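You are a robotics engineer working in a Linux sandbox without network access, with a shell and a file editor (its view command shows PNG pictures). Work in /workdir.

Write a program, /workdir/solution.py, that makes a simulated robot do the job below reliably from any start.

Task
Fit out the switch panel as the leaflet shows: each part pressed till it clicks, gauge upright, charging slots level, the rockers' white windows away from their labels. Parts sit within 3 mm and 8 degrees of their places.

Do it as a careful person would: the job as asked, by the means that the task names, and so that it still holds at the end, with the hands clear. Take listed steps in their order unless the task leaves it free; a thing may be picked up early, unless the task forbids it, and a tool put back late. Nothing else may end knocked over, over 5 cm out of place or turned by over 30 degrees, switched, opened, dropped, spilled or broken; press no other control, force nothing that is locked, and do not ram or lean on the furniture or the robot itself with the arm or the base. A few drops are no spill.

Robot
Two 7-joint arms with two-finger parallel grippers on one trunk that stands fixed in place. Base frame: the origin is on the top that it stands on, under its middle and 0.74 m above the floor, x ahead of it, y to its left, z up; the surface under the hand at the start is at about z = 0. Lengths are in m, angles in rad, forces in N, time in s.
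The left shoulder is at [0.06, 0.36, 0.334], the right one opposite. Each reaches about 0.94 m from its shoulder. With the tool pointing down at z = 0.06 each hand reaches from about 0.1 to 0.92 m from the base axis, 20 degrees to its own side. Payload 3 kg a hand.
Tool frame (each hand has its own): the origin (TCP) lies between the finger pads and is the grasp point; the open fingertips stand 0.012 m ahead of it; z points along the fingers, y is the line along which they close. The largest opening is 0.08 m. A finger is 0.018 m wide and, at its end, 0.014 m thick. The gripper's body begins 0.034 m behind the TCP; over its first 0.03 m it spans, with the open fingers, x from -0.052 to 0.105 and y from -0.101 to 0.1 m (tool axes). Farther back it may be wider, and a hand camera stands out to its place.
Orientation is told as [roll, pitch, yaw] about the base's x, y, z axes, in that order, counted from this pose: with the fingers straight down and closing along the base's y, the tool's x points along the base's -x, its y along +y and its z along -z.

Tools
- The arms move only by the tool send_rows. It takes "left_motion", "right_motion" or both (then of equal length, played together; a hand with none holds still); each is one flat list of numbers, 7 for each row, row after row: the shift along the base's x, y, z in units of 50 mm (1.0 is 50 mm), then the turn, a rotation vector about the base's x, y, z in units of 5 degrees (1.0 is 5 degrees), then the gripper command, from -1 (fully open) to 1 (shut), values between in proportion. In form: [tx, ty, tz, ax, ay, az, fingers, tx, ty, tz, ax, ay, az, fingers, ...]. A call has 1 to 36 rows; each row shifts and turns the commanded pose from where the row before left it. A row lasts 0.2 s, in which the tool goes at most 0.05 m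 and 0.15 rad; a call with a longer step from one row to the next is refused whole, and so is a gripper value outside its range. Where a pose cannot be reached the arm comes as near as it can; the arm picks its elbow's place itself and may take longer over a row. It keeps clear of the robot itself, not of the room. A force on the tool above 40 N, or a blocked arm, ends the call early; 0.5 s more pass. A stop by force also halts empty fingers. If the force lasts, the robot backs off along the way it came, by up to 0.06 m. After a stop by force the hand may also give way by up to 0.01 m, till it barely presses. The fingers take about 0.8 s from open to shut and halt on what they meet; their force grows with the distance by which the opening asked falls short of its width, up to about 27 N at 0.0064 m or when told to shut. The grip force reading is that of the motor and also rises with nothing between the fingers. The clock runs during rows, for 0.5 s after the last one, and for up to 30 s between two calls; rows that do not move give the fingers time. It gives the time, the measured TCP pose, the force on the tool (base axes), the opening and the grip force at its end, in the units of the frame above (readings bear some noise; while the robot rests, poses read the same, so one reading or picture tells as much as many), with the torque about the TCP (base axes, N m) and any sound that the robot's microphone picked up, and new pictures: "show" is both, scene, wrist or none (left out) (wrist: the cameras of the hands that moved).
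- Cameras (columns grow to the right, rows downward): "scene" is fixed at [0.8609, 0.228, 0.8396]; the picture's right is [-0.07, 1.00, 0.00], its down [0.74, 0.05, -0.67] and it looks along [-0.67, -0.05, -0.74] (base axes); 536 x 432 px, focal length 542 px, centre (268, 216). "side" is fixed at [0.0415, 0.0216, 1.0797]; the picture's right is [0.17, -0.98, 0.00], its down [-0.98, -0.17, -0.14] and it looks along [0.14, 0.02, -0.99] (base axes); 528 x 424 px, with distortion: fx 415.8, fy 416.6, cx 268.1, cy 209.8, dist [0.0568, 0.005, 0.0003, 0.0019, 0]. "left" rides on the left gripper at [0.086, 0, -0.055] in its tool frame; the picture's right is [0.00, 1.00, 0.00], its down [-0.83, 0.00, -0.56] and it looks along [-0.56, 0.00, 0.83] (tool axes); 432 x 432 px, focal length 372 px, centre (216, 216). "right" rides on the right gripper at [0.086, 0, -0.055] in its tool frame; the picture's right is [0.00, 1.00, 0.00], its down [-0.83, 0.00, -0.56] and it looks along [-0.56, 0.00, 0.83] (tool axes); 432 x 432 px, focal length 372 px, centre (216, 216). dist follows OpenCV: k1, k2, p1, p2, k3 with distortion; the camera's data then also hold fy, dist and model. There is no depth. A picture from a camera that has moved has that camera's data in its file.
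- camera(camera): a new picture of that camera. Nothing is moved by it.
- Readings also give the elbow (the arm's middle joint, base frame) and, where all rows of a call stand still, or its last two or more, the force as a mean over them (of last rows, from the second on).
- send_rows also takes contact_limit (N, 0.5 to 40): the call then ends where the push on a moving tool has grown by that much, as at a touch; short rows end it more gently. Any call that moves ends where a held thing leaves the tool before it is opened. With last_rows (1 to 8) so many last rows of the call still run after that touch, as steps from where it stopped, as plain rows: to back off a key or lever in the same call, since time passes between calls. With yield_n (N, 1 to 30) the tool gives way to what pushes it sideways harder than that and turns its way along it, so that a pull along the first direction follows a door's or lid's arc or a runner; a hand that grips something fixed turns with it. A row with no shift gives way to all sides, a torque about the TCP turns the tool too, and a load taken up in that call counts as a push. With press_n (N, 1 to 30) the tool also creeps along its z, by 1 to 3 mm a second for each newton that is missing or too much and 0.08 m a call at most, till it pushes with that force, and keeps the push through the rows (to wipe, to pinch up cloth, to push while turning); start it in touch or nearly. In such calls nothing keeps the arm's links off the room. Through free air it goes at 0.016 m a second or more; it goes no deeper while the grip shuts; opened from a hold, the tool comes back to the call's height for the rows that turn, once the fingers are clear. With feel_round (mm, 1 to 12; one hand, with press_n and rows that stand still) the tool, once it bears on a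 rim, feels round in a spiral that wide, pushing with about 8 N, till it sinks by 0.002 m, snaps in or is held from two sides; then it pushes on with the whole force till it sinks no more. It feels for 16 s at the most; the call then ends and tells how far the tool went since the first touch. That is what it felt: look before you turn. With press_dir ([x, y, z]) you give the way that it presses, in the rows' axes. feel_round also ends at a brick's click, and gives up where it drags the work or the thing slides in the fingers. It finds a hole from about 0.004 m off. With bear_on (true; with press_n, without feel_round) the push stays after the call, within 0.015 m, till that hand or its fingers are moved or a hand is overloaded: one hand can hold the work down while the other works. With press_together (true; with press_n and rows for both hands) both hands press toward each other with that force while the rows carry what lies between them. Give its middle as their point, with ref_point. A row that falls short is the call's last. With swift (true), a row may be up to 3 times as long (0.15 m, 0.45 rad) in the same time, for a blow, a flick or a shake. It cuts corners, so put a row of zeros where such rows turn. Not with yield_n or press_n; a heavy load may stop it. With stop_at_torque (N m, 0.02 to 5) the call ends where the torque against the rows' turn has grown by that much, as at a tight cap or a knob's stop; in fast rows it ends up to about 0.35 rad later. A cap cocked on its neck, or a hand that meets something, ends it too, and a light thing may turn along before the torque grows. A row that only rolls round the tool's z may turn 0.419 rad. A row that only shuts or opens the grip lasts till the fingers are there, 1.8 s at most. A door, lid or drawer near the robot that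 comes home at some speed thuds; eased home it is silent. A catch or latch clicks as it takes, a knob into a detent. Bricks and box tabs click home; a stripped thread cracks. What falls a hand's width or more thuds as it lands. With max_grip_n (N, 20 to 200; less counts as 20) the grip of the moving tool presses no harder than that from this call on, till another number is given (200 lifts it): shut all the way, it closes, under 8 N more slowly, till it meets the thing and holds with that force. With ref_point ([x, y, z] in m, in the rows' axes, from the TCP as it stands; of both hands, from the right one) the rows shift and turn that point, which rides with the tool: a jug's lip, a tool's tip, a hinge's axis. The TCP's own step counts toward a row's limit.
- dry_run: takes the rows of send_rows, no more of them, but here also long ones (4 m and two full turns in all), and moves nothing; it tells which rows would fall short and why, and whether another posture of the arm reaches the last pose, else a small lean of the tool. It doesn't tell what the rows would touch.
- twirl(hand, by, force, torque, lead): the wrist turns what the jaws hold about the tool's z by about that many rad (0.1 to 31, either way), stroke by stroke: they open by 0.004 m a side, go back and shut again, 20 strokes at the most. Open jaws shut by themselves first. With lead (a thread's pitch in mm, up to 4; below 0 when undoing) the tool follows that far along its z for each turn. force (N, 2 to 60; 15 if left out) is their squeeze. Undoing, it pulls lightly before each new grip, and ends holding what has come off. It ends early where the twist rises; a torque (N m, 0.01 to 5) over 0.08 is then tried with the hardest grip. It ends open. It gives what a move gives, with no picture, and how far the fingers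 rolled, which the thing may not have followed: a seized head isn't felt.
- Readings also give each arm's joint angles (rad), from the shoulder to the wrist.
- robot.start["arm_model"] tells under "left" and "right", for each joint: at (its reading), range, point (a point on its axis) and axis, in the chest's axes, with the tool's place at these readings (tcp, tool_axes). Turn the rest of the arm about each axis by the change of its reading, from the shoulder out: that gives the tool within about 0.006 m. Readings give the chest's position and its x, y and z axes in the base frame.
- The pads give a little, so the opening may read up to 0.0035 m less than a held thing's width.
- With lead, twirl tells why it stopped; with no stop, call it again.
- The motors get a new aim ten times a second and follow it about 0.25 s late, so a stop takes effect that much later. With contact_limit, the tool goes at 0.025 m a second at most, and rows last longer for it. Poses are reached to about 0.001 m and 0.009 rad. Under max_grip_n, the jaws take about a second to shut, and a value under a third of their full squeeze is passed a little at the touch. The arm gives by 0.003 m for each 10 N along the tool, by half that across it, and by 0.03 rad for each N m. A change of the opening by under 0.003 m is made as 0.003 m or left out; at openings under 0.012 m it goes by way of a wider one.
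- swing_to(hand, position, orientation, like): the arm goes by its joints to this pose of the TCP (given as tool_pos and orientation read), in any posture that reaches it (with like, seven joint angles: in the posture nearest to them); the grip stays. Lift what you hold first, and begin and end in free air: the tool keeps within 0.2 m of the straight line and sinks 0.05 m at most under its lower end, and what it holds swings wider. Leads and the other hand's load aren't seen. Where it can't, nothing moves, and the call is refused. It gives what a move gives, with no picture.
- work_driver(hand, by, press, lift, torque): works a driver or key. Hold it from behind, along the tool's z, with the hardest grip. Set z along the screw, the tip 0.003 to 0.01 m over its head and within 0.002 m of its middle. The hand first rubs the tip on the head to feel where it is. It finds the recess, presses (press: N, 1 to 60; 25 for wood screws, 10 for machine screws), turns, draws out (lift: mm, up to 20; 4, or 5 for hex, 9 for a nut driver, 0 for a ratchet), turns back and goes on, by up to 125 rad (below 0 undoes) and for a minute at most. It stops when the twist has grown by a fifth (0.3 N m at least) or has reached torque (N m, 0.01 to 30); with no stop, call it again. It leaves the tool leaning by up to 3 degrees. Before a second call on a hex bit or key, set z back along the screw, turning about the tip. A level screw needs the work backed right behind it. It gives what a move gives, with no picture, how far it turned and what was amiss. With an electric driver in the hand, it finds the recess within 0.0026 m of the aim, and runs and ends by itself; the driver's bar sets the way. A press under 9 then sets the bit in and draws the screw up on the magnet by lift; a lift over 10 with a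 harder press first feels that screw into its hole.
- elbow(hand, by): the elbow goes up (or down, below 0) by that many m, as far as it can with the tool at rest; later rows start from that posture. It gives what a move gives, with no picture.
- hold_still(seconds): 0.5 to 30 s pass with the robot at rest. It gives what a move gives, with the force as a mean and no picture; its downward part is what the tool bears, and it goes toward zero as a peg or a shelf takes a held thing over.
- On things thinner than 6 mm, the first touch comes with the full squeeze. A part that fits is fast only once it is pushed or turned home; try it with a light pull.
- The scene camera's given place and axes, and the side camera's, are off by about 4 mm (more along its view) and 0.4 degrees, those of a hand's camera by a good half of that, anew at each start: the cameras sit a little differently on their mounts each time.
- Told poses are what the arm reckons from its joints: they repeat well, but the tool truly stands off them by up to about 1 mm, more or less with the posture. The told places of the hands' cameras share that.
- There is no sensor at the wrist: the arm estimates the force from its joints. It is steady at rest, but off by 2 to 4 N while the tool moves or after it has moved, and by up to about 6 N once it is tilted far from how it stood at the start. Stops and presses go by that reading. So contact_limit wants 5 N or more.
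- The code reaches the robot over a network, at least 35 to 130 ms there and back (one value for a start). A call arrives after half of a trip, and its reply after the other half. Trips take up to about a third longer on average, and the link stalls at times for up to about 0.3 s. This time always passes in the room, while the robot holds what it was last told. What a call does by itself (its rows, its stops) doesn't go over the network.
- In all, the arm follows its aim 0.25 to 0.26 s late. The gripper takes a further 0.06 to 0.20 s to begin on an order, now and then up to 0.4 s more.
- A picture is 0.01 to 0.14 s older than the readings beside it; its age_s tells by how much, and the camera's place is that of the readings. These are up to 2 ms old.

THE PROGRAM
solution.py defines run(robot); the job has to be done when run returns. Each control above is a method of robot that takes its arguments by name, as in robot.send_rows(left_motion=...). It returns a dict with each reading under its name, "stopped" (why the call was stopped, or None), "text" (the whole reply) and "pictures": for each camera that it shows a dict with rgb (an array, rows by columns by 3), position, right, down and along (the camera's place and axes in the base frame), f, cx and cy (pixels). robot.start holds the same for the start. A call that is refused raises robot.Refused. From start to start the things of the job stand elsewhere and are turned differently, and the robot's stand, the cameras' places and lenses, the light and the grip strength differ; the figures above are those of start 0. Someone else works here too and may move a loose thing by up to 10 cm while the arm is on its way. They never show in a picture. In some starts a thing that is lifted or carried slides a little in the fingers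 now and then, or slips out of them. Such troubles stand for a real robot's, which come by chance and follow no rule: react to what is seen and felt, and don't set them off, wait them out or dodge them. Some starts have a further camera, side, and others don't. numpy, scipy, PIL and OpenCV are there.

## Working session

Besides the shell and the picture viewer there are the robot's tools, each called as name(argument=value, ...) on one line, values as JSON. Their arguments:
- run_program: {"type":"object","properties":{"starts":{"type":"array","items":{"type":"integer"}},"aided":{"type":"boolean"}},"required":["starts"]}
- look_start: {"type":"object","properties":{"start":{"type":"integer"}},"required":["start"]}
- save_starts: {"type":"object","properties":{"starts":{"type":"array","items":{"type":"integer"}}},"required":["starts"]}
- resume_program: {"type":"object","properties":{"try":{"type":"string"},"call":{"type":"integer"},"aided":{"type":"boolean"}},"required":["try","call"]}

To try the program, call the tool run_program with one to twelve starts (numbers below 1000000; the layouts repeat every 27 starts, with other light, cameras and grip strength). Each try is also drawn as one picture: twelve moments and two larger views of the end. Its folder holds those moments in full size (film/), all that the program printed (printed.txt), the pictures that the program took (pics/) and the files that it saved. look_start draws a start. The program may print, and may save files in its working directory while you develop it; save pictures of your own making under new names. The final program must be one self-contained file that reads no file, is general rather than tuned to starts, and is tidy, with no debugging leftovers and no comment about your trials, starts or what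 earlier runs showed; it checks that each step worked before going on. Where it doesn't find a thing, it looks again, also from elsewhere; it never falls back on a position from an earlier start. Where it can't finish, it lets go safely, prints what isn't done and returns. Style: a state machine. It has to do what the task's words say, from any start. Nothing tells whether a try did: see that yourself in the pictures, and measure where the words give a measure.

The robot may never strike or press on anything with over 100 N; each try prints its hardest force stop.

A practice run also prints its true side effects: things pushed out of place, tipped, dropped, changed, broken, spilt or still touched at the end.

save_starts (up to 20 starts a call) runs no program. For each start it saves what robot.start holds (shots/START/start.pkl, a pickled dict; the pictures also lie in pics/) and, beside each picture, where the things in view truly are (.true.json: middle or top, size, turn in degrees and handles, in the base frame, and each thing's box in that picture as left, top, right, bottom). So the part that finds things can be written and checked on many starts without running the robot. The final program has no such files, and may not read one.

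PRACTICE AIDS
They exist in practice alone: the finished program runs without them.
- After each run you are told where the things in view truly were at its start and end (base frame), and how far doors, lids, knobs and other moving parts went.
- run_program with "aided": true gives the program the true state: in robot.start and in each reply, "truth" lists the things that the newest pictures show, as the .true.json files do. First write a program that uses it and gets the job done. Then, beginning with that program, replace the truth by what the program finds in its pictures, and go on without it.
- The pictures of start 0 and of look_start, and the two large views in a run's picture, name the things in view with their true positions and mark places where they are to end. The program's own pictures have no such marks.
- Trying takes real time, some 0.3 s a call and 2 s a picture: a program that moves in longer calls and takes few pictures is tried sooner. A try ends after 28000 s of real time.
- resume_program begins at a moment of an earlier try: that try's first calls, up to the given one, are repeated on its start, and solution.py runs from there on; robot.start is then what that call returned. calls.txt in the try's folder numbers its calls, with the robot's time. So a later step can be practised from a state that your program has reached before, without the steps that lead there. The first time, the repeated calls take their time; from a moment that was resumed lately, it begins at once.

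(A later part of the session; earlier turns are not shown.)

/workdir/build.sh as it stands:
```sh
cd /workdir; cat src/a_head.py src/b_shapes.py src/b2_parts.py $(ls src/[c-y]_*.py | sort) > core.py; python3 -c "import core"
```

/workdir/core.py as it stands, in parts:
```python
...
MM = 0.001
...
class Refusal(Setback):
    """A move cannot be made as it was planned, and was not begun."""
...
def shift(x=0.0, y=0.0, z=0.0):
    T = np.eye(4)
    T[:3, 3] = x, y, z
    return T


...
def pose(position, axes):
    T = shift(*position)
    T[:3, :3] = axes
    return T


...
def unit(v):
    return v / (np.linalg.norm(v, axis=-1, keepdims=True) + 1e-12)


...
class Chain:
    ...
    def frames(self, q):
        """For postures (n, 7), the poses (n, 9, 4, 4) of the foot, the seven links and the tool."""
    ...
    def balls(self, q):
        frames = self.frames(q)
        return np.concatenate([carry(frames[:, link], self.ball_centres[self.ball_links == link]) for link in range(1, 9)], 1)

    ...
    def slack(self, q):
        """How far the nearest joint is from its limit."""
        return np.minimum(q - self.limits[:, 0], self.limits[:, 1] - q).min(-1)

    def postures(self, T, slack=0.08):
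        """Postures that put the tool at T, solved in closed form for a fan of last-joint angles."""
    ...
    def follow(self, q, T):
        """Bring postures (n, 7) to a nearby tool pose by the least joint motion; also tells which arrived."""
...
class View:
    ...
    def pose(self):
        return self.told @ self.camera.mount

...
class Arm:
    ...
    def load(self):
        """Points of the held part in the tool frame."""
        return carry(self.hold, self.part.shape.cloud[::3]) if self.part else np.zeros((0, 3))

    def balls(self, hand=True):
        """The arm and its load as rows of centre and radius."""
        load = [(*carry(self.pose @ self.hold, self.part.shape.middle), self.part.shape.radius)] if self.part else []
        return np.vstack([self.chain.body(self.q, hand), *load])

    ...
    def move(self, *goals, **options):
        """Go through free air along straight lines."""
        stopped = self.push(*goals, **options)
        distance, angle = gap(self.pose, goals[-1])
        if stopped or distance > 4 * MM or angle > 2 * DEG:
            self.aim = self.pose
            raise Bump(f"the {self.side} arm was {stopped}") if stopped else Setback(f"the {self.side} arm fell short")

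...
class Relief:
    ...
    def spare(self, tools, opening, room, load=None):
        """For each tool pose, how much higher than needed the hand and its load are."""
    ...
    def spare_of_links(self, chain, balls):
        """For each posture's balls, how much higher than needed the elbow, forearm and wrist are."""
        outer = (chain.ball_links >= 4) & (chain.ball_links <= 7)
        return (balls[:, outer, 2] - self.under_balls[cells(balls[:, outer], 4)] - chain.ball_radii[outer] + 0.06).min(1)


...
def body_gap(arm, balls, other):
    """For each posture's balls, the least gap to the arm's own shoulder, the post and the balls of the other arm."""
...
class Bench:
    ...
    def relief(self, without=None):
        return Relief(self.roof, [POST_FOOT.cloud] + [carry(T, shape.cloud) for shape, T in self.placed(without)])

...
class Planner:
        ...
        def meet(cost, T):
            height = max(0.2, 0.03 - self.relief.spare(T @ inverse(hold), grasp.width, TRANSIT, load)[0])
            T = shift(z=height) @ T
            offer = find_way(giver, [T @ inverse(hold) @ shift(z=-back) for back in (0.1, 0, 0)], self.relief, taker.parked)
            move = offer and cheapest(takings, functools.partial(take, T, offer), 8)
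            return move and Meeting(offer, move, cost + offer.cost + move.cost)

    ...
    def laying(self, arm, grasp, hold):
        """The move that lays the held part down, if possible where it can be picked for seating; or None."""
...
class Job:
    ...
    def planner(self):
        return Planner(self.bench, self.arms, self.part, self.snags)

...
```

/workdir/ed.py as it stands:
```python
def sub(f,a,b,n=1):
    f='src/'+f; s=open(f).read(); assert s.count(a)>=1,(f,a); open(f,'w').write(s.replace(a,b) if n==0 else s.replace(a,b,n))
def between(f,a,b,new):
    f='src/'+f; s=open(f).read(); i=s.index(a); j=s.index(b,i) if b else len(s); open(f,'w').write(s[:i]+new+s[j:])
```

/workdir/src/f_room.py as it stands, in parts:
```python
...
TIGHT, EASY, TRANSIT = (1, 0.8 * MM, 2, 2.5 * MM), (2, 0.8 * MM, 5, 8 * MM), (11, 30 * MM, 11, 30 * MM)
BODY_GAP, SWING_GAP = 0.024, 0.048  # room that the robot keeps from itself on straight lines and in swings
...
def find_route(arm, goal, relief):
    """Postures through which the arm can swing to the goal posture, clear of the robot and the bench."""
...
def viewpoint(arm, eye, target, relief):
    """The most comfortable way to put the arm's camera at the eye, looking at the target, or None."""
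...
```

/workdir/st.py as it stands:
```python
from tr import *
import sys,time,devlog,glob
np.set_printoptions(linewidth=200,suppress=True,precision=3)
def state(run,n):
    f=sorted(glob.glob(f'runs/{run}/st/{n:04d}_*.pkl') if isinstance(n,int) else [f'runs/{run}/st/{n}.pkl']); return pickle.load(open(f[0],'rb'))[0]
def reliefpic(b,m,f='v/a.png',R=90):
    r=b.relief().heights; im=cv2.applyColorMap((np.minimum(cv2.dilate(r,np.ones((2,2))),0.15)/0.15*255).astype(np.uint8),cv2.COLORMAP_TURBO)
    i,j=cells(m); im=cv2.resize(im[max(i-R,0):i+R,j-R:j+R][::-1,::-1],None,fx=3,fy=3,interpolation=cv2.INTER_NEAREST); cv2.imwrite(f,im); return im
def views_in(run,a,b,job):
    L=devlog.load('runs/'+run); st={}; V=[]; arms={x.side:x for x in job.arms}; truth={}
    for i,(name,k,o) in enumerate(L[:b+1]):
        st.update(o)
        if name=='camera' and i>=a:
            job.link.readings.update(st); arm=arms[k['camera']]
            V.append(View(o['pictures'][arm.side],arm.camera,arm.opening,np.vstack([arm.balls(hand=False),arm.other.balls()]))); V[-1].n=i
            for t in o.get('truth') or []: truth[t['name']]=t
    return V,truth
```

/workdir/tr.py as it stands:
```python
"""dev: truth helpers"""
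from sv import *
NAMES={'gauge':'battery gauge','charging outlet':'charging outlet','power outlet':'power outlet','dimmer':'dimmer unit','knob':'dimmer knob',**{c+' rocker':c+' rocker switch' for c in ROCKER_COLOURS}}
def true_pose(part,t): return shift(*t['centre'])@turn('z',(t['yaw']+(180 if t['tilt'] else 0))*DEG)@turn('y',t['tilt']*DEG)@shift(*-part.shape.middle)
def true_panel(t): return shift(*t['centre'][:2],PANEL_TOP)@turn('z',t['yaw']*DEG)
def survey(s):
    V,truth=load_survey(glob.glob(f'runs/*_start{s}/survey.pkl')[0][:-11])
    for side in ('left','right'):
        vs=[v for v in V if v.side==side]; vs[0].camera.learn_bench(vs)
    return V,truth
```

run_program(starts=[27,30,48,53,39,40], aided=true)

```text
start 27: the program ran to its end; ended at 1159 s after 778 calls; force stops 0; side effects: none; picture: runs/023_start27/film.png
truly, at the start (base frame, m): switch panel middle [0.352, 0.154, 0.026], turned 179.0 degrees; battery gauge middle [0.221, -0.199, 0.02], turned -66.0 degrees; charging outlet middle [0.272, -0.069, 0.021], turned -18.0 degrees; power outlet middle [0.205, -0.013, 0.015], turned 84.0 degrees; dimmer unit middle [0.143, -0.192, 0.016], turned 42.0 degrees; dimmer knob middle [0.334, 0.014, 0.01], turned 48.0 degrees; yellow rocker switch middle [0.255, 0.312, 0.012], turned 22.0 degrees; blue rocker switch middle [0.083, 0.134, 0.012], turned -175.0 degrees; green rocker switch middle [0.449, 0.301, 0.012], turned -103.0 degrees; red rocker switch middle [0.171, 0.088, 0.012], turned -46.0 degrees; leaflet middle [0.597, 0.08, 0.133], turned -90.0 degrees; heat gun middle [0.892, 0.043, 0.193], turned 82.0 degrees; bench rag middle [0.9, -0.158, 0.162], its own corners [[0.999, -0.188, 0.161], [0.999, -0.188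, 0.163], [0.803, -0.186, 0.163], [0.801, -0.186, 0.161]], 66% lying open; red hose tail middle [0.381, 0.54, 0.031], turned -90.0 degrees; yellow hose tail middle [0.327, 0.54, 0.031], turned -90.0 degrees; strainer bowl middle [0.3, 0.455, 0.028], turned -90.0 degrees
truly, at the end (base frame, m): switch panel middle [0.353, 0.154, 0.026], turned 179.0 degrees; battery gauge middle [0.439, 0.117, 0.043], turned -180.0 degrees; charging outlet middle [0.368, 0.118, 0.042], turned 179.0 degrees; power outlet middle [0.313, 0.119, 0.042], turned 0.0 degrees; dimmer unit middle [0.257, 0.119, 0.051], turned -1.0 degrees; dimmer knob middle [0.257, 0.119, 0.07], turned -125.0 degrees; yellow rocker switch middle [0.437, 0.181, 0.046], turned 179.0 degrees; blue rocker switch middle [0.381, 0.182, 0.046], turned 179.0 degrees; green rocker switch middle [0.325, 0.182, 0.046], turned 179.0 degrees; red rocker switch middle [0.269, 0.183, 0.046], turned 180.0 degrees
truly, parts that move: label printer cover turns from 0 (shut) to 110 (open) degrees: -0 at the start, -0 to -0 on the way, -0 at the end; multimeter dial turns from 0 (shut) to 120 (open) degrees: 0 at the start, 0 to 0 on the way, 0 at the end
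gauge: clicked, 1.0 mm and 1.0 degrees from its place
charging outlet: clicked, 1.4 mm and 1.2 degrees from its place
Setback: there is no room to pick the power outlet.
power outlet: clicked, 0.5 mm and 0.7 degrees from its place
dimmer: clicked, 2.5 mm and 0.4 degrees from its place
knob: clicked, 0.6 mm and 0.2 degrees from its place
red rocker: clicked, 0.8 mm and 0.5 degrees from its place
green rocker: clicked, 0.9 mm and 0.7 degrees from its place
blue rocker: clicked, 0.7 mm and 0.7 degrees from its place
Setback: the yellow rocker does not go into its seat.
yellow rocker: no click, 1.0 mm and 0.7 degrees from its place
yellow rocker: clicked, 0.2 mm and 0.9 degrees from its place
All parts are fitted and have clicked.

start 30: the program ran to its end; ended at 594 s after 339 calls; force stops 0; side effects: sp dimmer is still touched; picture: runs/023_start30/film.png
truly, at the start (base frame, m): switch panel middle [0.278, -0.324, 0.026], turned -90.0 degrees; battery gauge middle [0.121, -0.497, 0.02], turned -25.0 degrees; charging outlet middle [0.16, -0.235, 0.021], turned 139.0 degrees; power outlet middle [0.427, -0.36, 0.015], turned 79.0 degrees; dimmer unit middle [0.159, -0.599, 0.016], turned -175.0 degrees; dimmer knob middle [0.426, -0.612, 0.01], turned -84.0 degrees; yellow rocker switch middle [0.433, -0.276, 0.012], turned 149.0 degrees; blue rocker switch middle [0.131, -0.123, 0.012], turned -162.0 degrees; green rocker switch middle [0.284, -0.085, 0.012], turned -103.0 degrees; red rocker switch middle [0.352, -0.507, 0.012], turned 126.0 degrees; leaflet middle [0.599, -0.315, 0.133], turned -90.0 degrees; rack upright middle [0.267, -0.678, 0.058], turned -90.0 degrees; rack upright middle [0.267, -0.73, 0.058], turned -90.0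 degrees; rack back board middle [0.39, -0.795, 0.049], turned -90.0 degrees; multimeter middle [0.93, -0.11, 0.177], turned 90.0 degrees; upright holder middle [0.26, -0.73, 0.012], turned -90.0 degrees
truly, at the end (base frame, m): switch panel middle [0.279, -0.323, 0.026], turned -89.0 degrees; battery gauge middle [0.314, -0.236, 0.043], turned -89.0 degrees; charging outlet middle [0.315, -0.307, 0.042], turned 91.0 degrees; power outlet middle [0.316, -0.362, 0.042], turned -89.0 degrees; dimmer unit middle [0.19, -0.694, 0.182], turned -175.0 degrees; dimmer knob middle [0.426, -0.612, 0.01], turned -84.0 degrees; yellow rocker switch middle [0.433, -0.276, 0.012], turned 149.0 degrees; blue rocker switch middle [0.131, -0.123, 0.012], turned -162.0 degrees; green rocker switch middle [0.284, -0.085, 0.012], turned -103.0 degrees; red rocker switch middle [0.352, -0.507, 0.012], turned 126.0 degrees; rack upright middle [0.267, -0.678, 0.058], turned -90.0 degrees; rack upright middle [0.267, -0.73, 0.058], turned -90.0 degrees; rack upright middle [0.267, -0.782, 0.058], turned -90.0 degrees; upright holder middle [0.26, -0.73, 0.012], turned -90.0 degrees; rack back board middle [0.39, -0.795, 0.049], turned -90.0 degrees; back board holder middle [0.39, -0.795, 0.012], turned -90.0 degrees
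Setback: the gauge is not where it was.
gauge: clicked, 0.5 mm and 0.5 degrees from its place
charging outlet: clicked, 1.6 mm and 1.1 degrees from its place
power outlet: clicked, 0.8 mm and 0.8 degrees from its place
Setback: no clear route for the right arm.
Setback: no clear route for the right arm.
Setback: no clear route for the right arm.
Setback: no clear route for the right arm.
Setback: no clear route for the right arm.
Setback: no clear route for the right arm.
Setback: no clear route for the right arm.
Setback: no clear route for the right arm.
Setback: no clear route for the right arm.
Setback: no clear route for the right arm.
Setback: no clear route for the right arm.
Setback: no clear route for the right arm.
Setback: no clear route for the right arm.
Setback: no clear route for the right arm.
Setback: no clear route for the right arm.
Setback: no clear route for the right arm.
Setback: no clear route for the right arm.
Setback: no clear route for the right arm.
Setback: no clear route for the right arm.
Setback: no clear route for the right arm.
Setback: no clear route for the right arm.
Setback: no clear route for the right arm.
Setback: no clear route for the right arm.
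Setback: no clear route for the right arm.
Setback: no clear route for the right arm.
Setback: no clear route for the right arm.
Setback: no clear route for the right arm.
Setback: no clear route for the right arm.
Setback: no clear route for the right arm.
Setback: no clear route for the right arm.
Setback: no clear route for the right arm.
Setback: no clear route for the right arm.
Setback: no clear route for the right arm.

start 48: the program ran to its end; ended at 1371 s after 872 calls; force stops 0; side effects: none; picture: runs/023_start48/film.png
truly, at the start (base frame, m): switch panel middle [0.205, -0.016, 0.026], turned -17.0 degrees; battery gauge middle [0.367, -0.214, 0.02], turned 167.0 degrees; charging outlet middle [0.211, -0.167, 0.021], turned 0.0 degrees; power outlet middle [0.417, -0.135, 0.015], turned 91.0 degrees; dimmer unit middle [0.119, -0.235, 0.016], turned -140.0 degrees; dimmer knob middle [0.407, -0.057, 0.01], turned 36.0 degrees; yellow rocker switch middle [0.258, 0.216, 0.012], turned -5.0 degrees; blue rocker switch middle [0.233, 0.139, 0.012], turned -132.0 degrees; green rocker switch middle [0.338, 0.133, 0.012], turned -74.0 degrees; red rocker switch middle [0.395, 0.325, 0.012], turned 63.0 degrees; multimeter middle [0.93, 0.19, 0.177], turned 90.0 degrees; multimeter dial middle [0.955, 0.19, 0.205], turned to -0.0 degrees (shut 0.0, open 120.0); leaflet middle [0.594, 0.0, 0.133], turned -91.0 degrees; rack upright middle [0.267, -0.378, 0.058], turned -90.0 degrees; rack upright middle [0.267, -0.43, 0.058], turned -90.0 degrees; rack back board middle [0.39, -0.495, 0.049], turned -90.0 degrees
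truly, at the end (base frame, m): switch panel middle [0.203, -0.015, 0.026], turned -17.0 degrees; battery gauge middle [0.132, 0.045, 0.043], turned -17.0 degrees; charging outlet middle [0.2, 0.024, 0.042], turned 165.0 degrees; power outlet middle [0.252, 0.008, 0.042], turned -180.0 degrees; dimmer unit middle [0.306, -0.009, 0.051], turned 164.0 degrees; dimmer knob middle [0.306, -0.009, 0.07], turned -10.0 degrees; yellow rocker switch middle [0.115, -0.016, 0.046], turned -17.0 degrees; blue rocker switch middle [0.168, -0.033, 0.046], turned -17.0 degrees; green rocker switch middle [0.222, -0.05, 0.046], turned -18.0 degrees; red rocker switch middle [0.275, -0.066, 0.046], turned -17.0 degrees
truly, parts that move: multimeter dial turns from 0 (shut) to 120 (open) degrees: -0 at the start, -0 to -0 on the way, -0 at the end
gauge: clicked, 1.5 mm and 0.1 degrees from its place
charging outlet: clicked, 1.4 mm and 2.5 degrees from its place
power outlet: clicked, 0.6 mm and 0.4 degrees from its place
dimmer: clicked, 1.0 mm and 0.9 degrees from its place
Setback: the knob is not where it was.
knob: clicked, 0.9 mm and 0.4 degrees from its place
red rocker: clicked, 0.9 mm and 0.5 degrees from its place
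green rocker: clicked, 1.0 mm and 0.7 degrees from its place
Setback: the left arm fell short.
Setback: the right fingers found 3 mm, not the blue rocker.
Setback: the blue rocker is not where it was.
blue rocker: clicked, 1.1 mm and 0.5 degrees from its place
yellow rocker: no click, 1.1 mm and 0.6 degrees from its place
yellow rocker: clicked, 1.3 mm and 1.5 degrees from its place
All parts are fitted and have clicked.

start 53: the program ran to its end; ended at 1183 s after 783 calls; force stops 0; side effects: none; picture: runs/023_start53/film.png
truly, at the start (base frame, m): switch panel middle [0.175, -0.639, 0.026], turned -4.0 degrees; battery gauge middle [0.186, -0.491, 0.02], turned -67.0 degrees; charging outlet middle [0.49, -0.67, 0.021], turned -58.0 degrees; power outlet middle [0.323, -0.357, 0.015], turned -170.0 degrees; dimmer unit middle [0.359, -0.526, 0.016], turned 29.0 degrees; dimmer knob middle [0.359, -0.616, 0.01], turned -137.0 degrees; yellow rocker switch middle [0.401, -0.353, 0.012], turned -160.0 degrees; green rocker switch middle [0.323, -0.182, 0.012], turned -151.0 degrees; red rocker switch middle [0.204, -0.162, 0.012], turned 4.0 degrees; leaflet middle [0.562, -0.36, 0.133], turned -88.0 degrees; red hose tail middle [0.381, 0.04, 0.031], turned -90.0 degrees; yellow hose tail middle [0.327, 0.04, 0.031], turned -90.0 degrees; strainer bowl middle [0.3, -0.045, 0.028], turned -90.0 degrees; hose tail holder middle [0.3, 0.04, 0.01], turned -90.0 degrees; blue hose tail middle [0.273, 0.04, 0.031], turned -90.0 degrees; rack upright middle [0.267, -0.778, 0.058], turned -90.0 degrees
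truly, at the end (base frame, m): switch panel middle [0.177, -0.636, 0.026], turned -5.0 degrees; battery gauge middle [0.094, -0.594, 0.043], turned -5.0 degrees; charging outlet middle [0.165, -0.599, 0.042], turned -5.0 degrees; power outlet middle [0.22, -0.604, 0.042], turned 131.0 degrees; dimmer unit middle [0.276, -0.608, 0.051], turned -5.0 degrees; dimmer knob middle [0.276, -0.608, 0.07], turned 47.0 degrees; yellow rocker switch middle [0.091, -0.658, 0.046], turned -4.0 degrees; blue rocker switch middle [0.147, -0.662, 0.046], turned -5.0 degrees; green rocker switch middle [0.203, -0.666, 0.046], turned -4.0 degrees; red rocker switch middle [0.259, -0.671, 0.046], turned -5.0 degrees; rack upright middle [0.267, -0.778, 0.058], turned -90.0 degrees
truly, parts that move: heat gun switch turns from -24 (shut) to 24 (open) degrees: -24 at the start, -24 to -24 on the way, -24 at the end; multimeter dial turns from 0 (shut) to 120 (open) degrees: 0 at the start, 0 to 0 on the way, 0 at the end
gauge: clicked, 1.1 mm and 1.1 degrees from its place
charging outlet: clicked, 2.2 mm and 0.9 degrees from its place
power outlet: clicked, 0.7 mm and 0.9 degrees from its place
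dimmer: clicked, 0.9 mm and 0.2 degrees from its place
Setback: the right fingers found 0 mm, not the knob.
Setback: the knob is not where it was.
knob: clicked, 0.7 mm and 0.2 degrees from its place
Setback: the red rocker has to be handed over another way.
red rocker: clicked, 0.3 mm and 2.2 degrees from its place
green rocker: clicked, 0.5 mm and 2.2 degrees from its place
blue rocker: clicked, 1.2 mm and 3.6 degrees from its place
yellow rocker: clicked, 0.7 mm and 2.3 degrees from its place
All parts are fitted and have clicked.

start 39: the program ran to its end; ended at 924 s after 615 calls; force stops 1, the hardest at 40 N; side effects: none; picture: runs/023_start39/film.png
truly, at the start (base frame, m): switch panel middle [0.261, -0.035, 0.026], turned 87.0 degrees; battery gauge middle [0.18, -0.271, 0.02], turned 113.0 degrees; charging outlet middle [0.461, -0.35, 0.021], turned 66.0 degrees; power outlet middle [0.056, -0.118, 0.015], turned -36.0 degrees; dimmer unit middle [0.414, 0.049, 0.016], turned 140.0 degrees; dimmer knob middle [0.115, -0.077, 0.01], turned -79.0 degrees; yellow rocker switch middle [0.131, 0.154, 0.012], turned -138.0 degrees; blue rocker switch middle [0.426, 0.121, 0.012], turned -136.0 degrees; green rocker switch middle [0.255, 0.246, 0.012], turned -68.0 degrees; red rocker switch middle [0.395, -0.035, 0.012], turned -158.0 degrees; leaflet middle [0.584, 0.024, 0.133], turned -88.0 degrees; strainer bowl middle [0.3, 0.355, 0.028], turned -90.0 degrees; rack back board middle [0.39, -0.495, 0.049], turned -90.0 degrees; rack upright middle [0.267, -0.378, 0.058], turned -90.0 degrees; back board holder middle [0.39, -0.495, 0.012], turned -90.0 degrees; rack upright middle [0.267, -0.43, 0.058], turned -90.0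 degrees
truly, at the end (base frame, m): switch panel middle [0.259, -0.033, 0.026], turned 87.0 degrees; battery gauge middle [0.219, -0.118, 0.043], turned 88.0 degrees; charging outlet middle [0.222, -0.047, 0.042], turned 86.0 degrees; power outlet middle [0.224, 0.008, 0.042], turned 109.0 degrees; dimmer unit middle [0.227, 0.064, 0.051], turned -92.0 degrees; dimmer knob middle [0.227, 0.064, 0.07], turned -162.0 degrees; yellow rocker switch middle [0.283, -0.119, 0.046], turned 88.0 degrees; blue rocker switch middle [0.285, -0.063, 0.046], turned 87.0 degrees; green rocker switch middle [0.288, -0.007, 0.046], turned 87.0 degrees; red rocker switch middle [0.29, 0.049, 0.046], turned 87.0 degrees
truly, parts that move: label printer cover turns from 0 (shut) to 110 (open) degrees: -0 at the start, -0 to -0 on the way, -0 at the end; multimeter dial turns from 0 (shut) to 120 (open) degrees: -0 at the start, -0 to -0 on the way, -0 at the end
Setback: the left arm cannot follow the planned way.
gauge: clicked, 1.7 mm and 0.9 degrees from its place
charging outlet: clicked, 1.4 mm and 2.1 degrees from its place
Setback: the power outlet does not go into its seat.
power outlet: clicked, 1.0 mm and 0.6 degrees from its place
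dimmer: clicked, 0.2 mm and 0.5 degrees from its place
knob: clicked, 0.6 mm and 0.1 degrees from its place
red rocker: clicked, 0.9 mm and 0.8 degrees from its place
green rocker: clicked, 1.0 mm and 0.3 degrees from its place
blue rocker: clicked, 0.9 mm and 0.4 degrees from its place
yellow rocker: clicked, 0.6 mm and 0.5 degrees from its place
All parts are fitted and have clicked.

start 40: the program ran to its end; ended at 965 s after 668 calls; force stops 0; side effects: none; picture: runs/023_start40/film.png
truly, at the start (base frame, m): switch panel middle [0.27, -0.015, 0.026], turned -90.0 degrees; battery gauge middle [0.274, -0.23, 0.02], turned -9.0 degrees; charging outlet middle [0.442, -0.14, 0.021], turned 82.0 degrees; power outlet middle [0.448, -0.224, 0.015], turned -106.0 degrees; dimmer unit middle [0.433, 0.047, 0.016], turned 107.0 degrees; dimmer knob middle [0.148, -0.252, 0.01], turned -44.0 degrees; yellow rocker switch middle [0.236, 0.248, 0.012], turned 102.0 degrees; blue rocker switch middle [0.124, 0.087, 0.012], turned 20.0 degrees; green rocker switch middle [0.391, 0.174, 0.012], turned 104.0 degrees; red rocker switch middle [0.444, -0.033, 0.012], turned 116.0 degrees; leaflet middle [0.599, -0.015, 0.133], turned -90.0 degrees; red hose tail middle [0.381, 0.44, 0.031], turned -90.0 degrees; strainer bowl middle [0.3, 0.355, 0.028], turned -90.0 degrees; yellow hose tail middle [0.327, 0.44, 0.031], turned -90.0 degrees; hose tail holder middle [0.3, 0.44, 0.01], turned -90.0 degrees; blue hose tail middle [0.273, 0.44, 0.031], turned -90.0 degrees
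truly, at the end (base frame, m): switch panel middle [0.267, -0.014, 0.026], turned -91.0 degrees; battery gauge middle [0.305, 0.071, 0.043], turned -92.0 degrees; charging outlet middle [0.304, 0.0, 0.042], turned -91.0 degrees; power outlet middle [0.303, -0.055, 0.042], turned 90.0 degrees; dimmer unit middle [0.302, -0.111, 0.051], turned 89.0 degrees; dimmer knob middle [0.302, -0.111, 0.07], turned 148.0 degrees; yellow rocker switch middle [0.241, 0.07, 0.046], turned -91.0 degrees; blue rocker switch middle [0.24, 0.014, 0.046], turned -91.0 degrees; green rocker switch middle [0.239, -0.042, 0.046], turned -90.0 degrees; red rocker switch middle [0.238, -0.098, 0.046], turned -90.0 degrees
gauge: clicked, 0.7 mm and 0.6 degrees from its place
charging outlet: clicked, 2.3 mm and 0.6 degrees from its place
power outlet: clicked, 1.5 mm and 1.1 degrees from its place
dimmer: clicked, 0.2 mm and 0.3 degrees from its place
Setback: the left arm cannot follow the planned way.
knob: clicked, 0.8 mm and 0.1 degrees from its place
red rocker: clicked, 0.5 mm and 4.5 degrees from its place
green rocker: clicked, 0.3 mm and 1.5 degrees from its place
Setback: the blue rocker does not go into its seat.
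blue rocker: clicked, 0.7 mm and 1.0 degrees from its place
yellow rocker: no click, 2.0 mm and 1.3 degrees from its place
yellow rocker: clicked, 0.9 mm and 1.2 degrees from its place
All parts are fitted and have clicked.
```

```bash
cd /workdir; export OPENBLAS_NUM_THREADS=1; grep -m1 -B14 -A8 "no clear route" runs/023_start30/trace.txt | cut -c1-150; cat > t67.py <<'E'
from st import *
job=state('023_start30',sys.argv[1]); arm=job.holder; ch=arm.chain; R=job.bench.relief()
print(arm.q,arm.pose[:3,3],arm.other.q,arm.grasp.kind)
def margins(arm,q):
    ch=arm.chain; q=np.atleast_2d(q); balls=ch.balls(q)
    return np.array([body_gap(arm,balls,arm.other.balls())-SWING_GAP,R.spare_of_links(ch,balls)-0.02,R.spare(ch.frames(q)[:,8],arm.opening,TRANSIT,arm.load)])
print(margins(arm,arm.q).T, ch.slack(arm.q))
for name,g in ('parked',arm.parked),('goal',job.move.way.postures[0] if job.move.arm is arm else job.offer_way.postures[0]):
    print(name,g); print(margins(arm,np.linspace(arm.q,g,14)))
reliefpic(job.bench,arm.pose[:3,3]+[0.1,0.1,0])
E
ls runs/023_start30/st | tail -8
```

```text
      fit power  m 0.76 moved [ 0.3 -0.1  0. ] [-0.   0.   0.2] truth-err [-1.2 -1.8 -1.9] tilt 0/2 yaw 60/-93.0
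      fit panel m 0.82 moved [-0.3  0.2  0.4] [-0.1 -0.1 -0. ] truth-err [ 0.   0.4 -0.1] tilt 0/0 yaw -90/-90.0
312 t=554/662 lower [power outlet]
313 t=556/665 press [power outlet]
323 t=565/674 check [power outlet]
      fit panel m 0.87 moved [-1.7  1.6  0.7] [-0.1  0.1  0.5] truth-err [0.3 0.9 0.4] tilt 0/0 yaw -89/-89.0
      fit power  m 0.70 moved [ 0.5 -0.3 -0.6] [-0.5 -0.6  0. ] truth-err [-0.5 -0.2 -0.4] tilt 1/0 yaw 60/-89.0
325 t=567/677 choose [power outlet]
325 t=567/679 approach [dimmer] right body 19.4
333 t=584/690 inspect [dimmer]
      fit dimmer m 0.90 moved [ 0.   0.4 -0.2] [ 0.  -0.3  0.4] truth-err [-0.6  0.3  0.2] tilt 76/76 yaw 4/-175.0
334 t=584/692 pick [dimmer] right body 18.2
339 t=594/698 decide [dimmer]
339 t=594/699 hold_out [dimmer] left head 5.7
   !! no clear route for the right arm
339 t=594/699 recover [dimmer]
339 t=594/699 decide [dimmer]
339 t=594/700 hold_out [dimmer] left head 7.1
   !! no clear route for the right arm
339 t=594/700 recover [dimmer]
339 t=594/700 decide [dimmer]
339 t=594/701 hold_out [dimmer] left head 7.0
   !! no clear route for the right arm
0325_approach.pkl
0325_choose.pkl
0333_inspect.pkl
0334_pick.pkl
0339_decide.pkl
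0339_hold_out.pkl
0339_lay_down.pkl
0339_recover.pkl
```

```bash
cd /workdir; export OPENBLAS_NUM_THREADS=1; python t67.py 0339_hold_out; python - <<'E'
from st import *
job=state('023_start30','0334_pick'); print(job.move.way.postures,[T[:3,3] for T in job.move.way.path])
L=devlog.load('runs/023_start30')
for i in range(329,340): print(i,L[i][0],L[i][2].get('right_joint angles'))
E
```

```text
[ 0.456  0.553 -1.99   2.768  1.309  1.335  0.585] [ 0.169 -0.695  0.185] [-1.152 -0.45  -0.037  2.098 -0.014  1.454 -0.785] body
[[0.012 0.191 0.022]] 0.26887000000000016
parked [-1.2  -0.45  0.    2.1   0.    1.45 -0.8 ]
[[ 0.012  0.012  0.012  0.012  0.012  0.012  0.012  0.012  0.012  0.012  0.012  0.012  0.012  0.012]
 [ 0.191  0.171  0.156  0.15   0.152  0.086  0.094  0.106  0.136  0.185  0.235  0.293  0.352  0.404]
 [ 0.022 -0.017 -0.04  -0.043 -0.062 -0.048 -0.03  -0.006  0.026  0.063  0.112  0.174  0.239  0.305]]
goal [ 1.917 -1.222 -1.334  2.597  2.38  -0.404 -0.499]
[[ 0.012  0.012  0.012  0.012  0.012  0.012  0.012  0.012  0.012  0.012  0.012  0.012  0.012  0.012]
 [ 0.191  0.174  0.042 -0.022 -0.034 -0.005  0.113  0.112  0.117  0.13   0.133  0.142  0.148  0.163]
 [ 0.022 -0.053 -0.064 -0.073 -0.071  0.011  0.028 -0.027 -0.063 -0.057 -0.033  0.056  0.103  0.138]]
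[array([-2.484, -0.396,  0.961,  2.781,  1.222,  1.174,  0.629]), array([-2.558, -0.07 ,  1.009,  2.99 ,  1.337,  0.815,  0.255]), array([-2.476,  0.41 ,  0.84 ,  2.889,  1.339,  0.429,  0.061])] [array([ 0.169, -0.695,  0.184]), array([ 0.138, -0.6  ,  0.08 ]), array([ 0.138, -0.6  ,  0.02 ])]
329 swing_to [-1.148, -0.452, -0.04, 2.103, -0.017, 1.449, -0.78]
330 swing_to [-0.288, -0.038, -1.061, 1.916, 0.367, 1.477, 0.438]
331 swing_to [0.473, 0.538, -2.002, 2.773, 1.311, 1.312, 0.593]
332 dry_run None
333 send_rows [0.185, 0.246, -1.691, 2.985, 1.44, 0.986, 0.222]
334 camera None
335 send_rows [0.188, 0.25, -1.693, 2.985, 1.44, 0.988, 0.225]
336 send_rows [-0.185, 0.255, -1.309, 2.953, 1.494, 0.979, 0.148]
337 send_rows [-0.424, 0.529, -0.997, 2.878, 1.691, 1.168, 0.019]
338 send_rows [-0.424, 0.531, -0.995, 2.878, 1.693, 1.168, 0.017]
339 send_rows [0.456, 0.553, -1.99, 2.768, 1.309, 1.335, 0.585]
```

View /workdir/v/a.png

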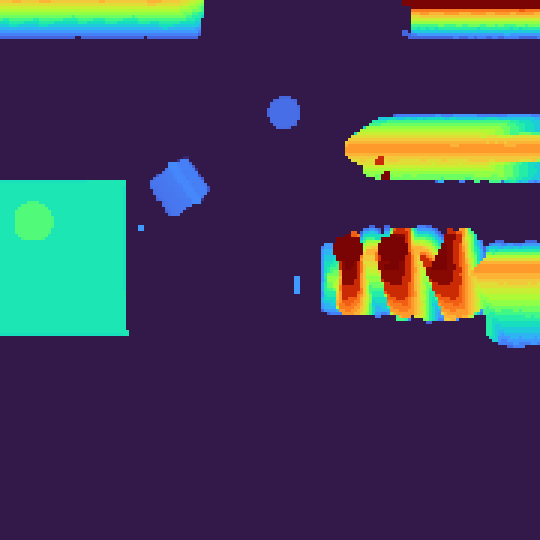

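```bash
cd /workdir; export OPENBLAS_NUM_THREADS=1; python - <<'E'
from ed import *
between('f_room.py','def find_route(','def viewpoint(','''def find_route(arm, goal, relief):
    """Postures through which the arm can swing to the goal posture, clear of the robot and the bench.

    If the direct swing is blocked, routes grow from both ends towards random postures until two of them meet.
    """
    chain, start, other = arm.chain, arm.q, arm.other.balls()

    def margins(q):
        balls = chain.balls(q)
        return np.array([body_gap(arm, balls, other) - SWING_GAP, relief.spare_of_links(chain, balls) - 0.02,
                         relief.spare(chain.frames(q)[:, 8], arm.opening, TRANSIT, arm.load)]).T

    def sweep(a, b):
        return np.linspace(a, b, 2 + int(abs(b - a).max() / 0.08))

    def clear_share(a, b):
        return np.minimum.accumulate((margins(sweep(a, b)[1:]) > needed).all(1)).mean()

    def grow(routes, via):
        route = min(routes, key=lambda route: np.linalg.norm(route[-1] - via) + 0.3 * len(route))
        share = clear_share(route[-1], via)
        if share > 0.2:
            routes.append(route + [route[-1] + (share if share == 1 else 0.7 * share) * (via - route[-1])])
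        return share == 1

    def pieces(a, b):
        places = chain.frames(sweep(a, b))[:, 8, :3, 3]
        bulge = np.linalg.norm(places - np.linspace(places[0], places[-1], len(places)), axis=1).max()
        if abs(b - a).max() < 1.3 and bulge < 0.08 and places[:, 2].min() > min(places[0, 2], places[-1, 2]) - 0.03:
            return [b]
        return pieces(a, (a + b) / 2) + pieces((a + b) / 2, b)

    def shortened(route):
        last = next((index for index in range(len(route) - 1, 1, -1) if clear_share(route[0], route[index]) == 1), 1)
        return pieces(route[0], route[last]) + (shortened(route[last:]) if last + 1 < len(route) else [])

    needed = np.minimum(margins(np.array([start, goal])).min(0) - 3 * MM, 0)
    if clear_share(start, goal) == 1:
        return pieces(start, goal)
    random, outbound, inbound = np.random.default_rng(0), [[start]], [[goal]]
    for spread in np.linspace(0.03, 1, 600) ** 0.6:
        via = start + random.uniform(0.5 - 0.6 * spread, 0.5 + 0.6 * spread) * (goal - start)
        via[1:6] += random.uniform(0, min(2 * spread + 0.3, 1.2)) * (arm.parked - via)[1:6]
        via += 0.6 * spread * random.normal(size=7)
        if chain.slack(via) > 0.15 and margins(via[None]).min() > 0.01 and all([grow(outbound, via), grow(inbound, via)]):
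            return shortened(outbound[-1] + inbound[-1][-2::-1])
    raise Refusal(f"no clear route for the {arm.side} arm")


''')
E
sh build.sh; cat > t68.py <<'E'
from st import *
import re
n=0
for run in sorted(glob.glob('runs/02[2-9]*')):
    T=open(run+'/trace.txt').read().split('\n')[:600]; seen=set()
    for i,l in enumerate(T):
        if 'no clear route' in l:
            p=next(x for x in T[i::-1] if x[:1].isdigit()).split(); key=f'{int(p[0]):04d}_{p[2]}'
            if key in seen or p[2] not in('hold_out','approach','carry_to_seat','lay_down'): continue
            seen.add(key)
            try: job=state(run[5:],key)
            except Exception: continue
            if p[2]=='lay_down': arm=job.holder; job.move=job.planner().laying(arm,arm.grasp,arm.hold)
            arm,way=(job.move.arm.other,job.offer_way) if p[2]=='hold_out' else (job.move.arm,job.move.way)
            for g in way.postures[0],arm.parked:
                t=time.time()
                try: r=find_route(arm,g,job.bench.relief()); r=f'{len(r)} pieces, length {sum(abs(b-a).max() for a,b in zip([arm.q]+r,r)):.1f} vs {abs(g-arm.q).max():.1f}'
                except Refusal: r='NONE'
                print(run[5:],key,r,f'{time.time()-t:.1f}s')
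E
python t68.py
```

```text
022_start29 0112_lay_down 4 pieces, length 2.8 vs 1.3 0.3s
022_start29 0112_lay_down 4 pieces, length 2.4 vs 1.5 0.5s
022_start37 0761_approach 3 pieces, length 2.2 vs 1.5 0.3s
022_start37 0761_approach 3 pieces, length 2.3 vs 2.3 0.0s
022_start45 0879_lay_down 2 pieces, length 1.5 vs 0.8 0.0s
022_start45 0879_lay_down 4 pieces, length 2.4 vs 2.4 0.5s
022_start53 0079_approach NONE 2.0s
022_start53 0079_approach NONE 2.2s
022_start53 0080_approach 5 pieces, length 4.8 vs 4.8 0.3s
022_start53 0080_approach NONE 2.1s
023_start30 0339_hold_out 9 pieces, length 6.2 vs 1.8 1.0s
023_start30 0339_hold_out 2 pieces, length 2.2 vs 2.0 0.3s
023_start30 0339_lay_down 6 pieces, length 4.2 vs 3.1 0.9s
023_start30 0339_lay_down 2 pieces, length 2.2 vs 2.0 0.2s
```

```bash
cd /workdir; export OPENBLAS_NUM_THREADS=1; grep -B8 -A12 "^79 .*approach" runs/022_start53/trace.txt | cut -c1-110 | head -40; python - <<'E'
from st import *
job=state('022_start53','0079_approach'); arm=job.move.arm; R=job.bench.relief()
print(arm.side,arm.q,arm.pose[:3,3],arm.other.q,arm.other.pose[:3,3])
def margins(arm,q):
    ch=arm.chain; q=np.atleast_2d(q); balls=ch.balls(q)
    return np.array([body_gap(arm,balls,arm.other.balls())-SWING_GAP,R.spare_of_links(ch,balls)-0.02,R.spare(ch.frames(q)[:,8],arm.opening,TRANSIT,arm.load)])
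print(arm.chain.slack(arm.q)); print(margins(arm,np.linspace(arm.q,arm.parked,14)))
E
```

```text
69 t=94/135 choose [gauge]
69 t=94/143 approach [gauge] right rough 11.4
75 t=130/163 inspect [gauge]
      fit gauge m 0.58 moved [0.2 1.4 0.7] [ 0.4 -0.1 -1.1] truth-err [-0.5  1.   0.2] tilt 0/0 yaw -0/-67.0
76 t=130/164 pick [gauge] right rough 15.6
   !! the right arm did not arrive: it fell short
78 t=132/166 recover [gauge]
79 t=133/166 choose [gauge]
79 t=133/168 approach [gauge] right rough 12.8
   !! no clear route for the right arm
80 t=136/170 recover [gauge]
80 t=136/170 choose [gauge]
80 t=136/172 approach [gauge] right rough 12.1
   !! no clear route for the right arm
81 t=139/175 recover [gauge]
81 t=139/175 choose [gauge]
81 t=139/176 approach [gauge] right rough 17.6
86 t=149/182 inspect [gauge]
      fit gauge m 0.64 moved [ 0.  -0.2 -0.3] [0.2 0.  0.2] truth-err [-0.5  0.7 -0.1] tilt 1/0 yaw -67/-67.0
87 t=149/184 pick [gauge] right rough 14.7
92 t=159/191 decide [gauge]
right [-1.508  0.019  0.065  3.04  -2.136 -0.192 -0.944] [ 0.185 -0.495  0.081] [-1.147 -0.45  -0.044  2.098 -0.017  1.452 -0.785] [0.213 0.754 0.503]
-0.003130000000000077
[[-0.028 -0.013  0.005  0.012  0.012  0.012  0.012  0.012  0.012  0.012  0.012  0.012  0.012  0.012]
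 [ 0.047  0.037  0.083  0.107  0.136  0.125  0.163  0.206  0.26   0.3    0.327  0.365  0.387  0.412]
 [-0.031 -0.065 -0.012 -0.026 -0.012  0.046  0.111  0.159  0.204  0.236  0.259  0.277  0.304  0.332]]
```

```bash
cd /workdir; export OPENBLAS_NUM_THREADS=1; python - <<'E'
from ed import *
sub('f_room.py','''    for spread in np.linspace(0.03, 1, 600) ** 0.6:
''','''    for out, up in (0, 0.1), (0.04, 0.06), (0.08, 0.06), (0.08, 0.14):
        lifted = chain.follow(start, shift(*out * unit((arm.pose[:3, 3] - chain.shoulder) * [1, 1, 0])) @ shift(z=up) @ arm.pose)[0][0]
        if chain.slack(lifted) > 0.1:
            grow(outbound, lifted)
    for spread in np.linspace(0.03, 1, 600) ** 0.6:
''')
E
sh build.sh; python t68.py | grep -E "53|30"; for r in 27 39 40 48 53; do echo == $r; grep -B5 '!!' runs/023_start$r/trace.txt | grep -v "fit panel" | cut -c1-140; done
```

```text
022_start53 0079_approach NONE 1.8s
022_start53 0079_approach NONE 2.1s
022_start53 0080_approach 5 pieces, length 4.8 vs 4.8 0.3s
022_start53 0080_approach NONE 2.2s
023_start30 0339_hold_out 9 pieces, length 6.2 vs 1.8 1.0s
023_start30 0339_hold_out 2 pieces, length 2.2 vs 2.0 0.3s
023_start30 0339_lay_down 6 pieces, length 4.2 vs 3.1 0.9s
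023_start30 0339_lay_down 2 pieces, length 2.2 vs 2.0 0.3s
== 27
157 t=254/298 press [charging outlet]
165 t=261/306 check [charging outlet]
      fit chargi m 0.80 moved [ 0.7  0.2 -1.2] [ 0.  -0.4 -0.1] truth-err [ 0.4 -0.3 -1.1] tilt 0/0 yaw 179/179.0
167 t=263/308 choose [charging outlet]
   !! there is no room to pick the power outlet
--
      fit yellow m 0.83 moved [-0.2  0.4  0.3] [-0.1 -0.6 -0.1] truth-err [-0.5  1.5 -0.7] tilt 1/2 yaw 180/180.0
      fit yellow m 0.86 moved [ 0.1 -0.2 -0.3] [-0.1 -0.   0.1] truth-err [-1.1  1.2 -0.5] tilt 0/1 yaw 180/180.0
748 t=1121/1184 lower [yellow rocker]
   !! the yellow rocker does not go into its seat
== 39
0 t=0/0 raise_hands [gauge]
2 t=3/2 survey [gauge]
66 t=95/153 choose [gauge]
66 t=95/154 approach [gauge] left head 3.5
   !! the left arm cannot follow the planned way
--
222 t=356/431 lower [power outlet]
225 t=359/435 align [power outlet]
      fit power  m 0.82 moved [-0.   0.2 -0.5] [ 0.1 -0.1  0.1] truth-err [-1.1 -2.7 -2.4] tilt 0/2 yaw 87/-86.0
226 t=359/436 lower [power outlet]
   !! the power outlet does not go into its seat
== 40
269 t=407/474 check [dimmer]
      fit dimmer m 0.69 moved [-0.2  0.1 -0. ] [ 0.  -0.3 -0.1] truth-err [ 0.3 -0.5 -0.1] tilt 0/0 yaw -90/90.0
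271 t=409/477 choose [dimmer]
271 t=409/481 approach [knob] left rough 6.6
   !! the left arm cannot follow the planned way
--
      fit blue r m 0.72 moved [ 0.5  0.  -0.8] [ 0.2 -1.5  0.2] truth-err [ 1.1 -1.3  0.9] tilt 1/2 yaw -91/-91.0
      fit blue r m 0.73 moved [-1.1  0.2  0.9] [-0.2  1.  -0. ] truth-err [ 0.5 -1.5 -0.1] tilt 1/3 yaw -91/-91.0
545 t=805/899 lower [blue rocker]
   !! the blue rocker does not go into its seat
== 48
      fit dimmer m 0.69 moved [-0.8 -0.  -0.6] [ 0.3 -0.   0.9] truth-err [-1.6  0.4 -0.7] tilt 0/0 yaw -16/164.0
301 t=474/535 choose [dimmer]
301 t=474/535 approach [knob] left head 3.8
308 t=485/543 inspect [knob]
      fit knob m 0.00 moved [0.1 0.4 0. ] [0. 0. 0.] truth-err [ -5.3 -56.    0. ] tilt 0/0 yaw -13/35.0
   !! the knob is not where it was
--
      fit blue r m 0.69 moved [-1.6  1.   1.4] [ 0.7 -0.2  1.2] truth-err [-1.2 -0.2 -0.5] tilt 1/1 yaw -18/-18.0
      fit blue r m 0.61 moved [-1.4 -0.4  0.3] [-0.6  4.2 -1.2] truth-err [-0.7 -0.5 -1.3] tilt 4/0 yaw -17/-17.0
      fit blue r m 0.65 moved [-6.1 -1.6  7.1] [ -0.1 -16.5   0.5] truth-err [-10.5   4.7  -7.8] tilt 16/0 yaw -17/-17.0
   !! the left arm fell short
--
633 t=968/1033 choose [blue rocker]
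633 t=968/1047 approach [blue rocker] right body 11.7
643 t=999/1066 inspect [blue rocker]
      fit blue r m 0.64 moved [ 0.7  1.3 -0. ] [-0.3 -0.2  0.4] truth-err [ 1.8 -7.9  8.4] tilt 180/84 yaw -59/121.0
644 t=999/1067 pick [blue rocker] right body 11.8
   !! the right fingers found 3 mm, not the blue rocker
649 t=1008/1072 recover [blue rocker]
650 t=1009/1073 choose [blue rocker]
650 t=1009/1086 approach [blue rocker] right body 12.5
657 t=1032/1099 inspect [blue rocker]
      fit blue r m 0.34 moved [12.  -5.8 -0. ] [-0.   0.   2.9] truth-err [ 4.9 -0.7  8.4] tilt 180/84 yaw -56/121.0
   !! the blue rocker is not where it was
== 53
280 t=433/524 choose [dimmer]
280 t=433/525 approach [knob] right head 4.5
285 t=441/529 inspect [knob]
      fit knob m 1.00 moved [ 0.3  0.1 -0.1] [-0.  -0.   0.2] truth-err [-0.2  0.1 -0.1] tilt 0/0 yaw -1/-137.0
286 t=441/532 pick [knob] right head 2.4
   !! the right fingers found 0 mm, not the knob
291 t=449/537 recover [knob]
292 t=451/538 choose [knob]
292 t=451/539 approach [knob] right head 5.1
297 t=459/544 inspect [knob]
      fit knob m 0.07 moved [ 2.5  0.3 -0. ] [ 0.  0. -0.] truth-err [ 1.3 77.4 -0.2] tilt 0/0 yaw -1/-142.0
   !! the knob is not where it was
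--
482 t=740/812 pick [red rocker] left body 10.1
487 t=748/818 decide [red rocker]
487 t=748/818 hold_out [red rocker] right head 1.8
516 t=778/851 hand_over [red rocker]
      fit red ro m 0.74 moved [ 0.9 -0.9 -2.5] [ 0.   1.7 -0.3] truth-err [-1.7  1.5  0.4] tilt 55/53 yaw -90/90.0
   !! the red rocker has to be handed over another way
```

```bash
cd /workdir; export OPENBLAS_NUM_THREADS=1; python - <<'E'
from st import *
L=devlog.load('runs/022_start53')
for i in range(72,83):
    n,k,o=L[i]; print(i,n,o.get('right_tool_pos'),o.get('right_joint angles'),np.reshape(k.get('right_motion',[0]*7),(-1,7))[:,:3].sum(0)*50, [l for l in o.get('text','').split('\n') if 'short' in l or 'limit' in l][:2] if 'text' in o else o)
job=state('022_start53','0076_pick'); print([T[:3,3] for T in job.move.way.path],job.move.way.postures)
E
grep -A32 "^5[89][0-9] .*carry_to_seat \[blue" runs/023_start48/trace.txt | head -40| cut -c1-140
```

```text
72 swing_to [0.3678, -0.6814, 0.2074] [-1.248, -0.136, 0.29, 2.656, -1.773, 0.063, -0.312] [0 0 0] []
73 swing_to [0.287, -0.4571, 0.129] [-1.25, -0.033, 0.361, 2.85, -2.325, -0.394, -0.195] [0 0 0] []
74 dry_run None None [-103.042  -40.349  -89.977] []
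75 send_rows [0.1834, -0.4967, 0.0994] [-1.51, 0.052, 0.03, 2.953, -2.347, -0.354, -0.794] [-103.042  -40.349  -29.977] []
76 camera None None [0 0 0] []
77 send_rows [0.1838, -0.4966, 0.0993] [-1.506, 0.052, 0.033, 2.953, -2.351, -0.353, -0.784] [0. 0. 0.] []
78 send_rows [0.1847, -0.495, 0.0819] [-1.499, 0.017, 0.065, 3.035, -2.164, -0.194, -0.906] [  0.9     5.121 -42.089] ["right hand out of reach, approached as far as the arm can: row 2 (row 2: the arm would meet the robot's body; short by 0.018 m and 0.14 rad)"]
79 send_rows [0.1847, -0.4953, 0.0814] [-1.508, 0.019, 0.065, 3.04, -2.136, -0.192, -0.944] [105.121  44.927  12.051] ['right hand out of reach, approached as far as the arm can: row 1 (row 1: joint 4 at its end (1 is at the shoulder); short by 0.017 m and 0.122 rad)']
80 send_rows [0.1847, -0.4953, 0.0816] [-1.508, 0.017, 0.065, 3.042, -2.136, -0.192, -0.944] [0. 0. 0.] []
81 send_rows [0.1847, -0.4953, 0.0816] [-1.508, 0.017, 0.065, 3.042, -2.136, -0.192, -0.944] [0. 0. 0.] []
82 send_rows [0.1847, -0.4953, 0.0816] [-1.508, 0.017, 0.065, 3.042, -2.136, -0.192, -0.944] [0. 0. 0.] []
[array([ 0.29 , -0.45 ,  0.094]), array([ 0.185, -0.492,  0.064]), array([ 0.185, -0.492,  0.042])] [array([-0.9  ,  0.096,  0.715,  2.748,  2.69 , -0.26 ,  1.773]), array([-0.568,  0.042,  0.046,  2.969,  2.564, -0.039,  1.584]), array([-0.413,  0.158, -0.179,  2.923,  2.732,  0.039,  1.351])]
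```

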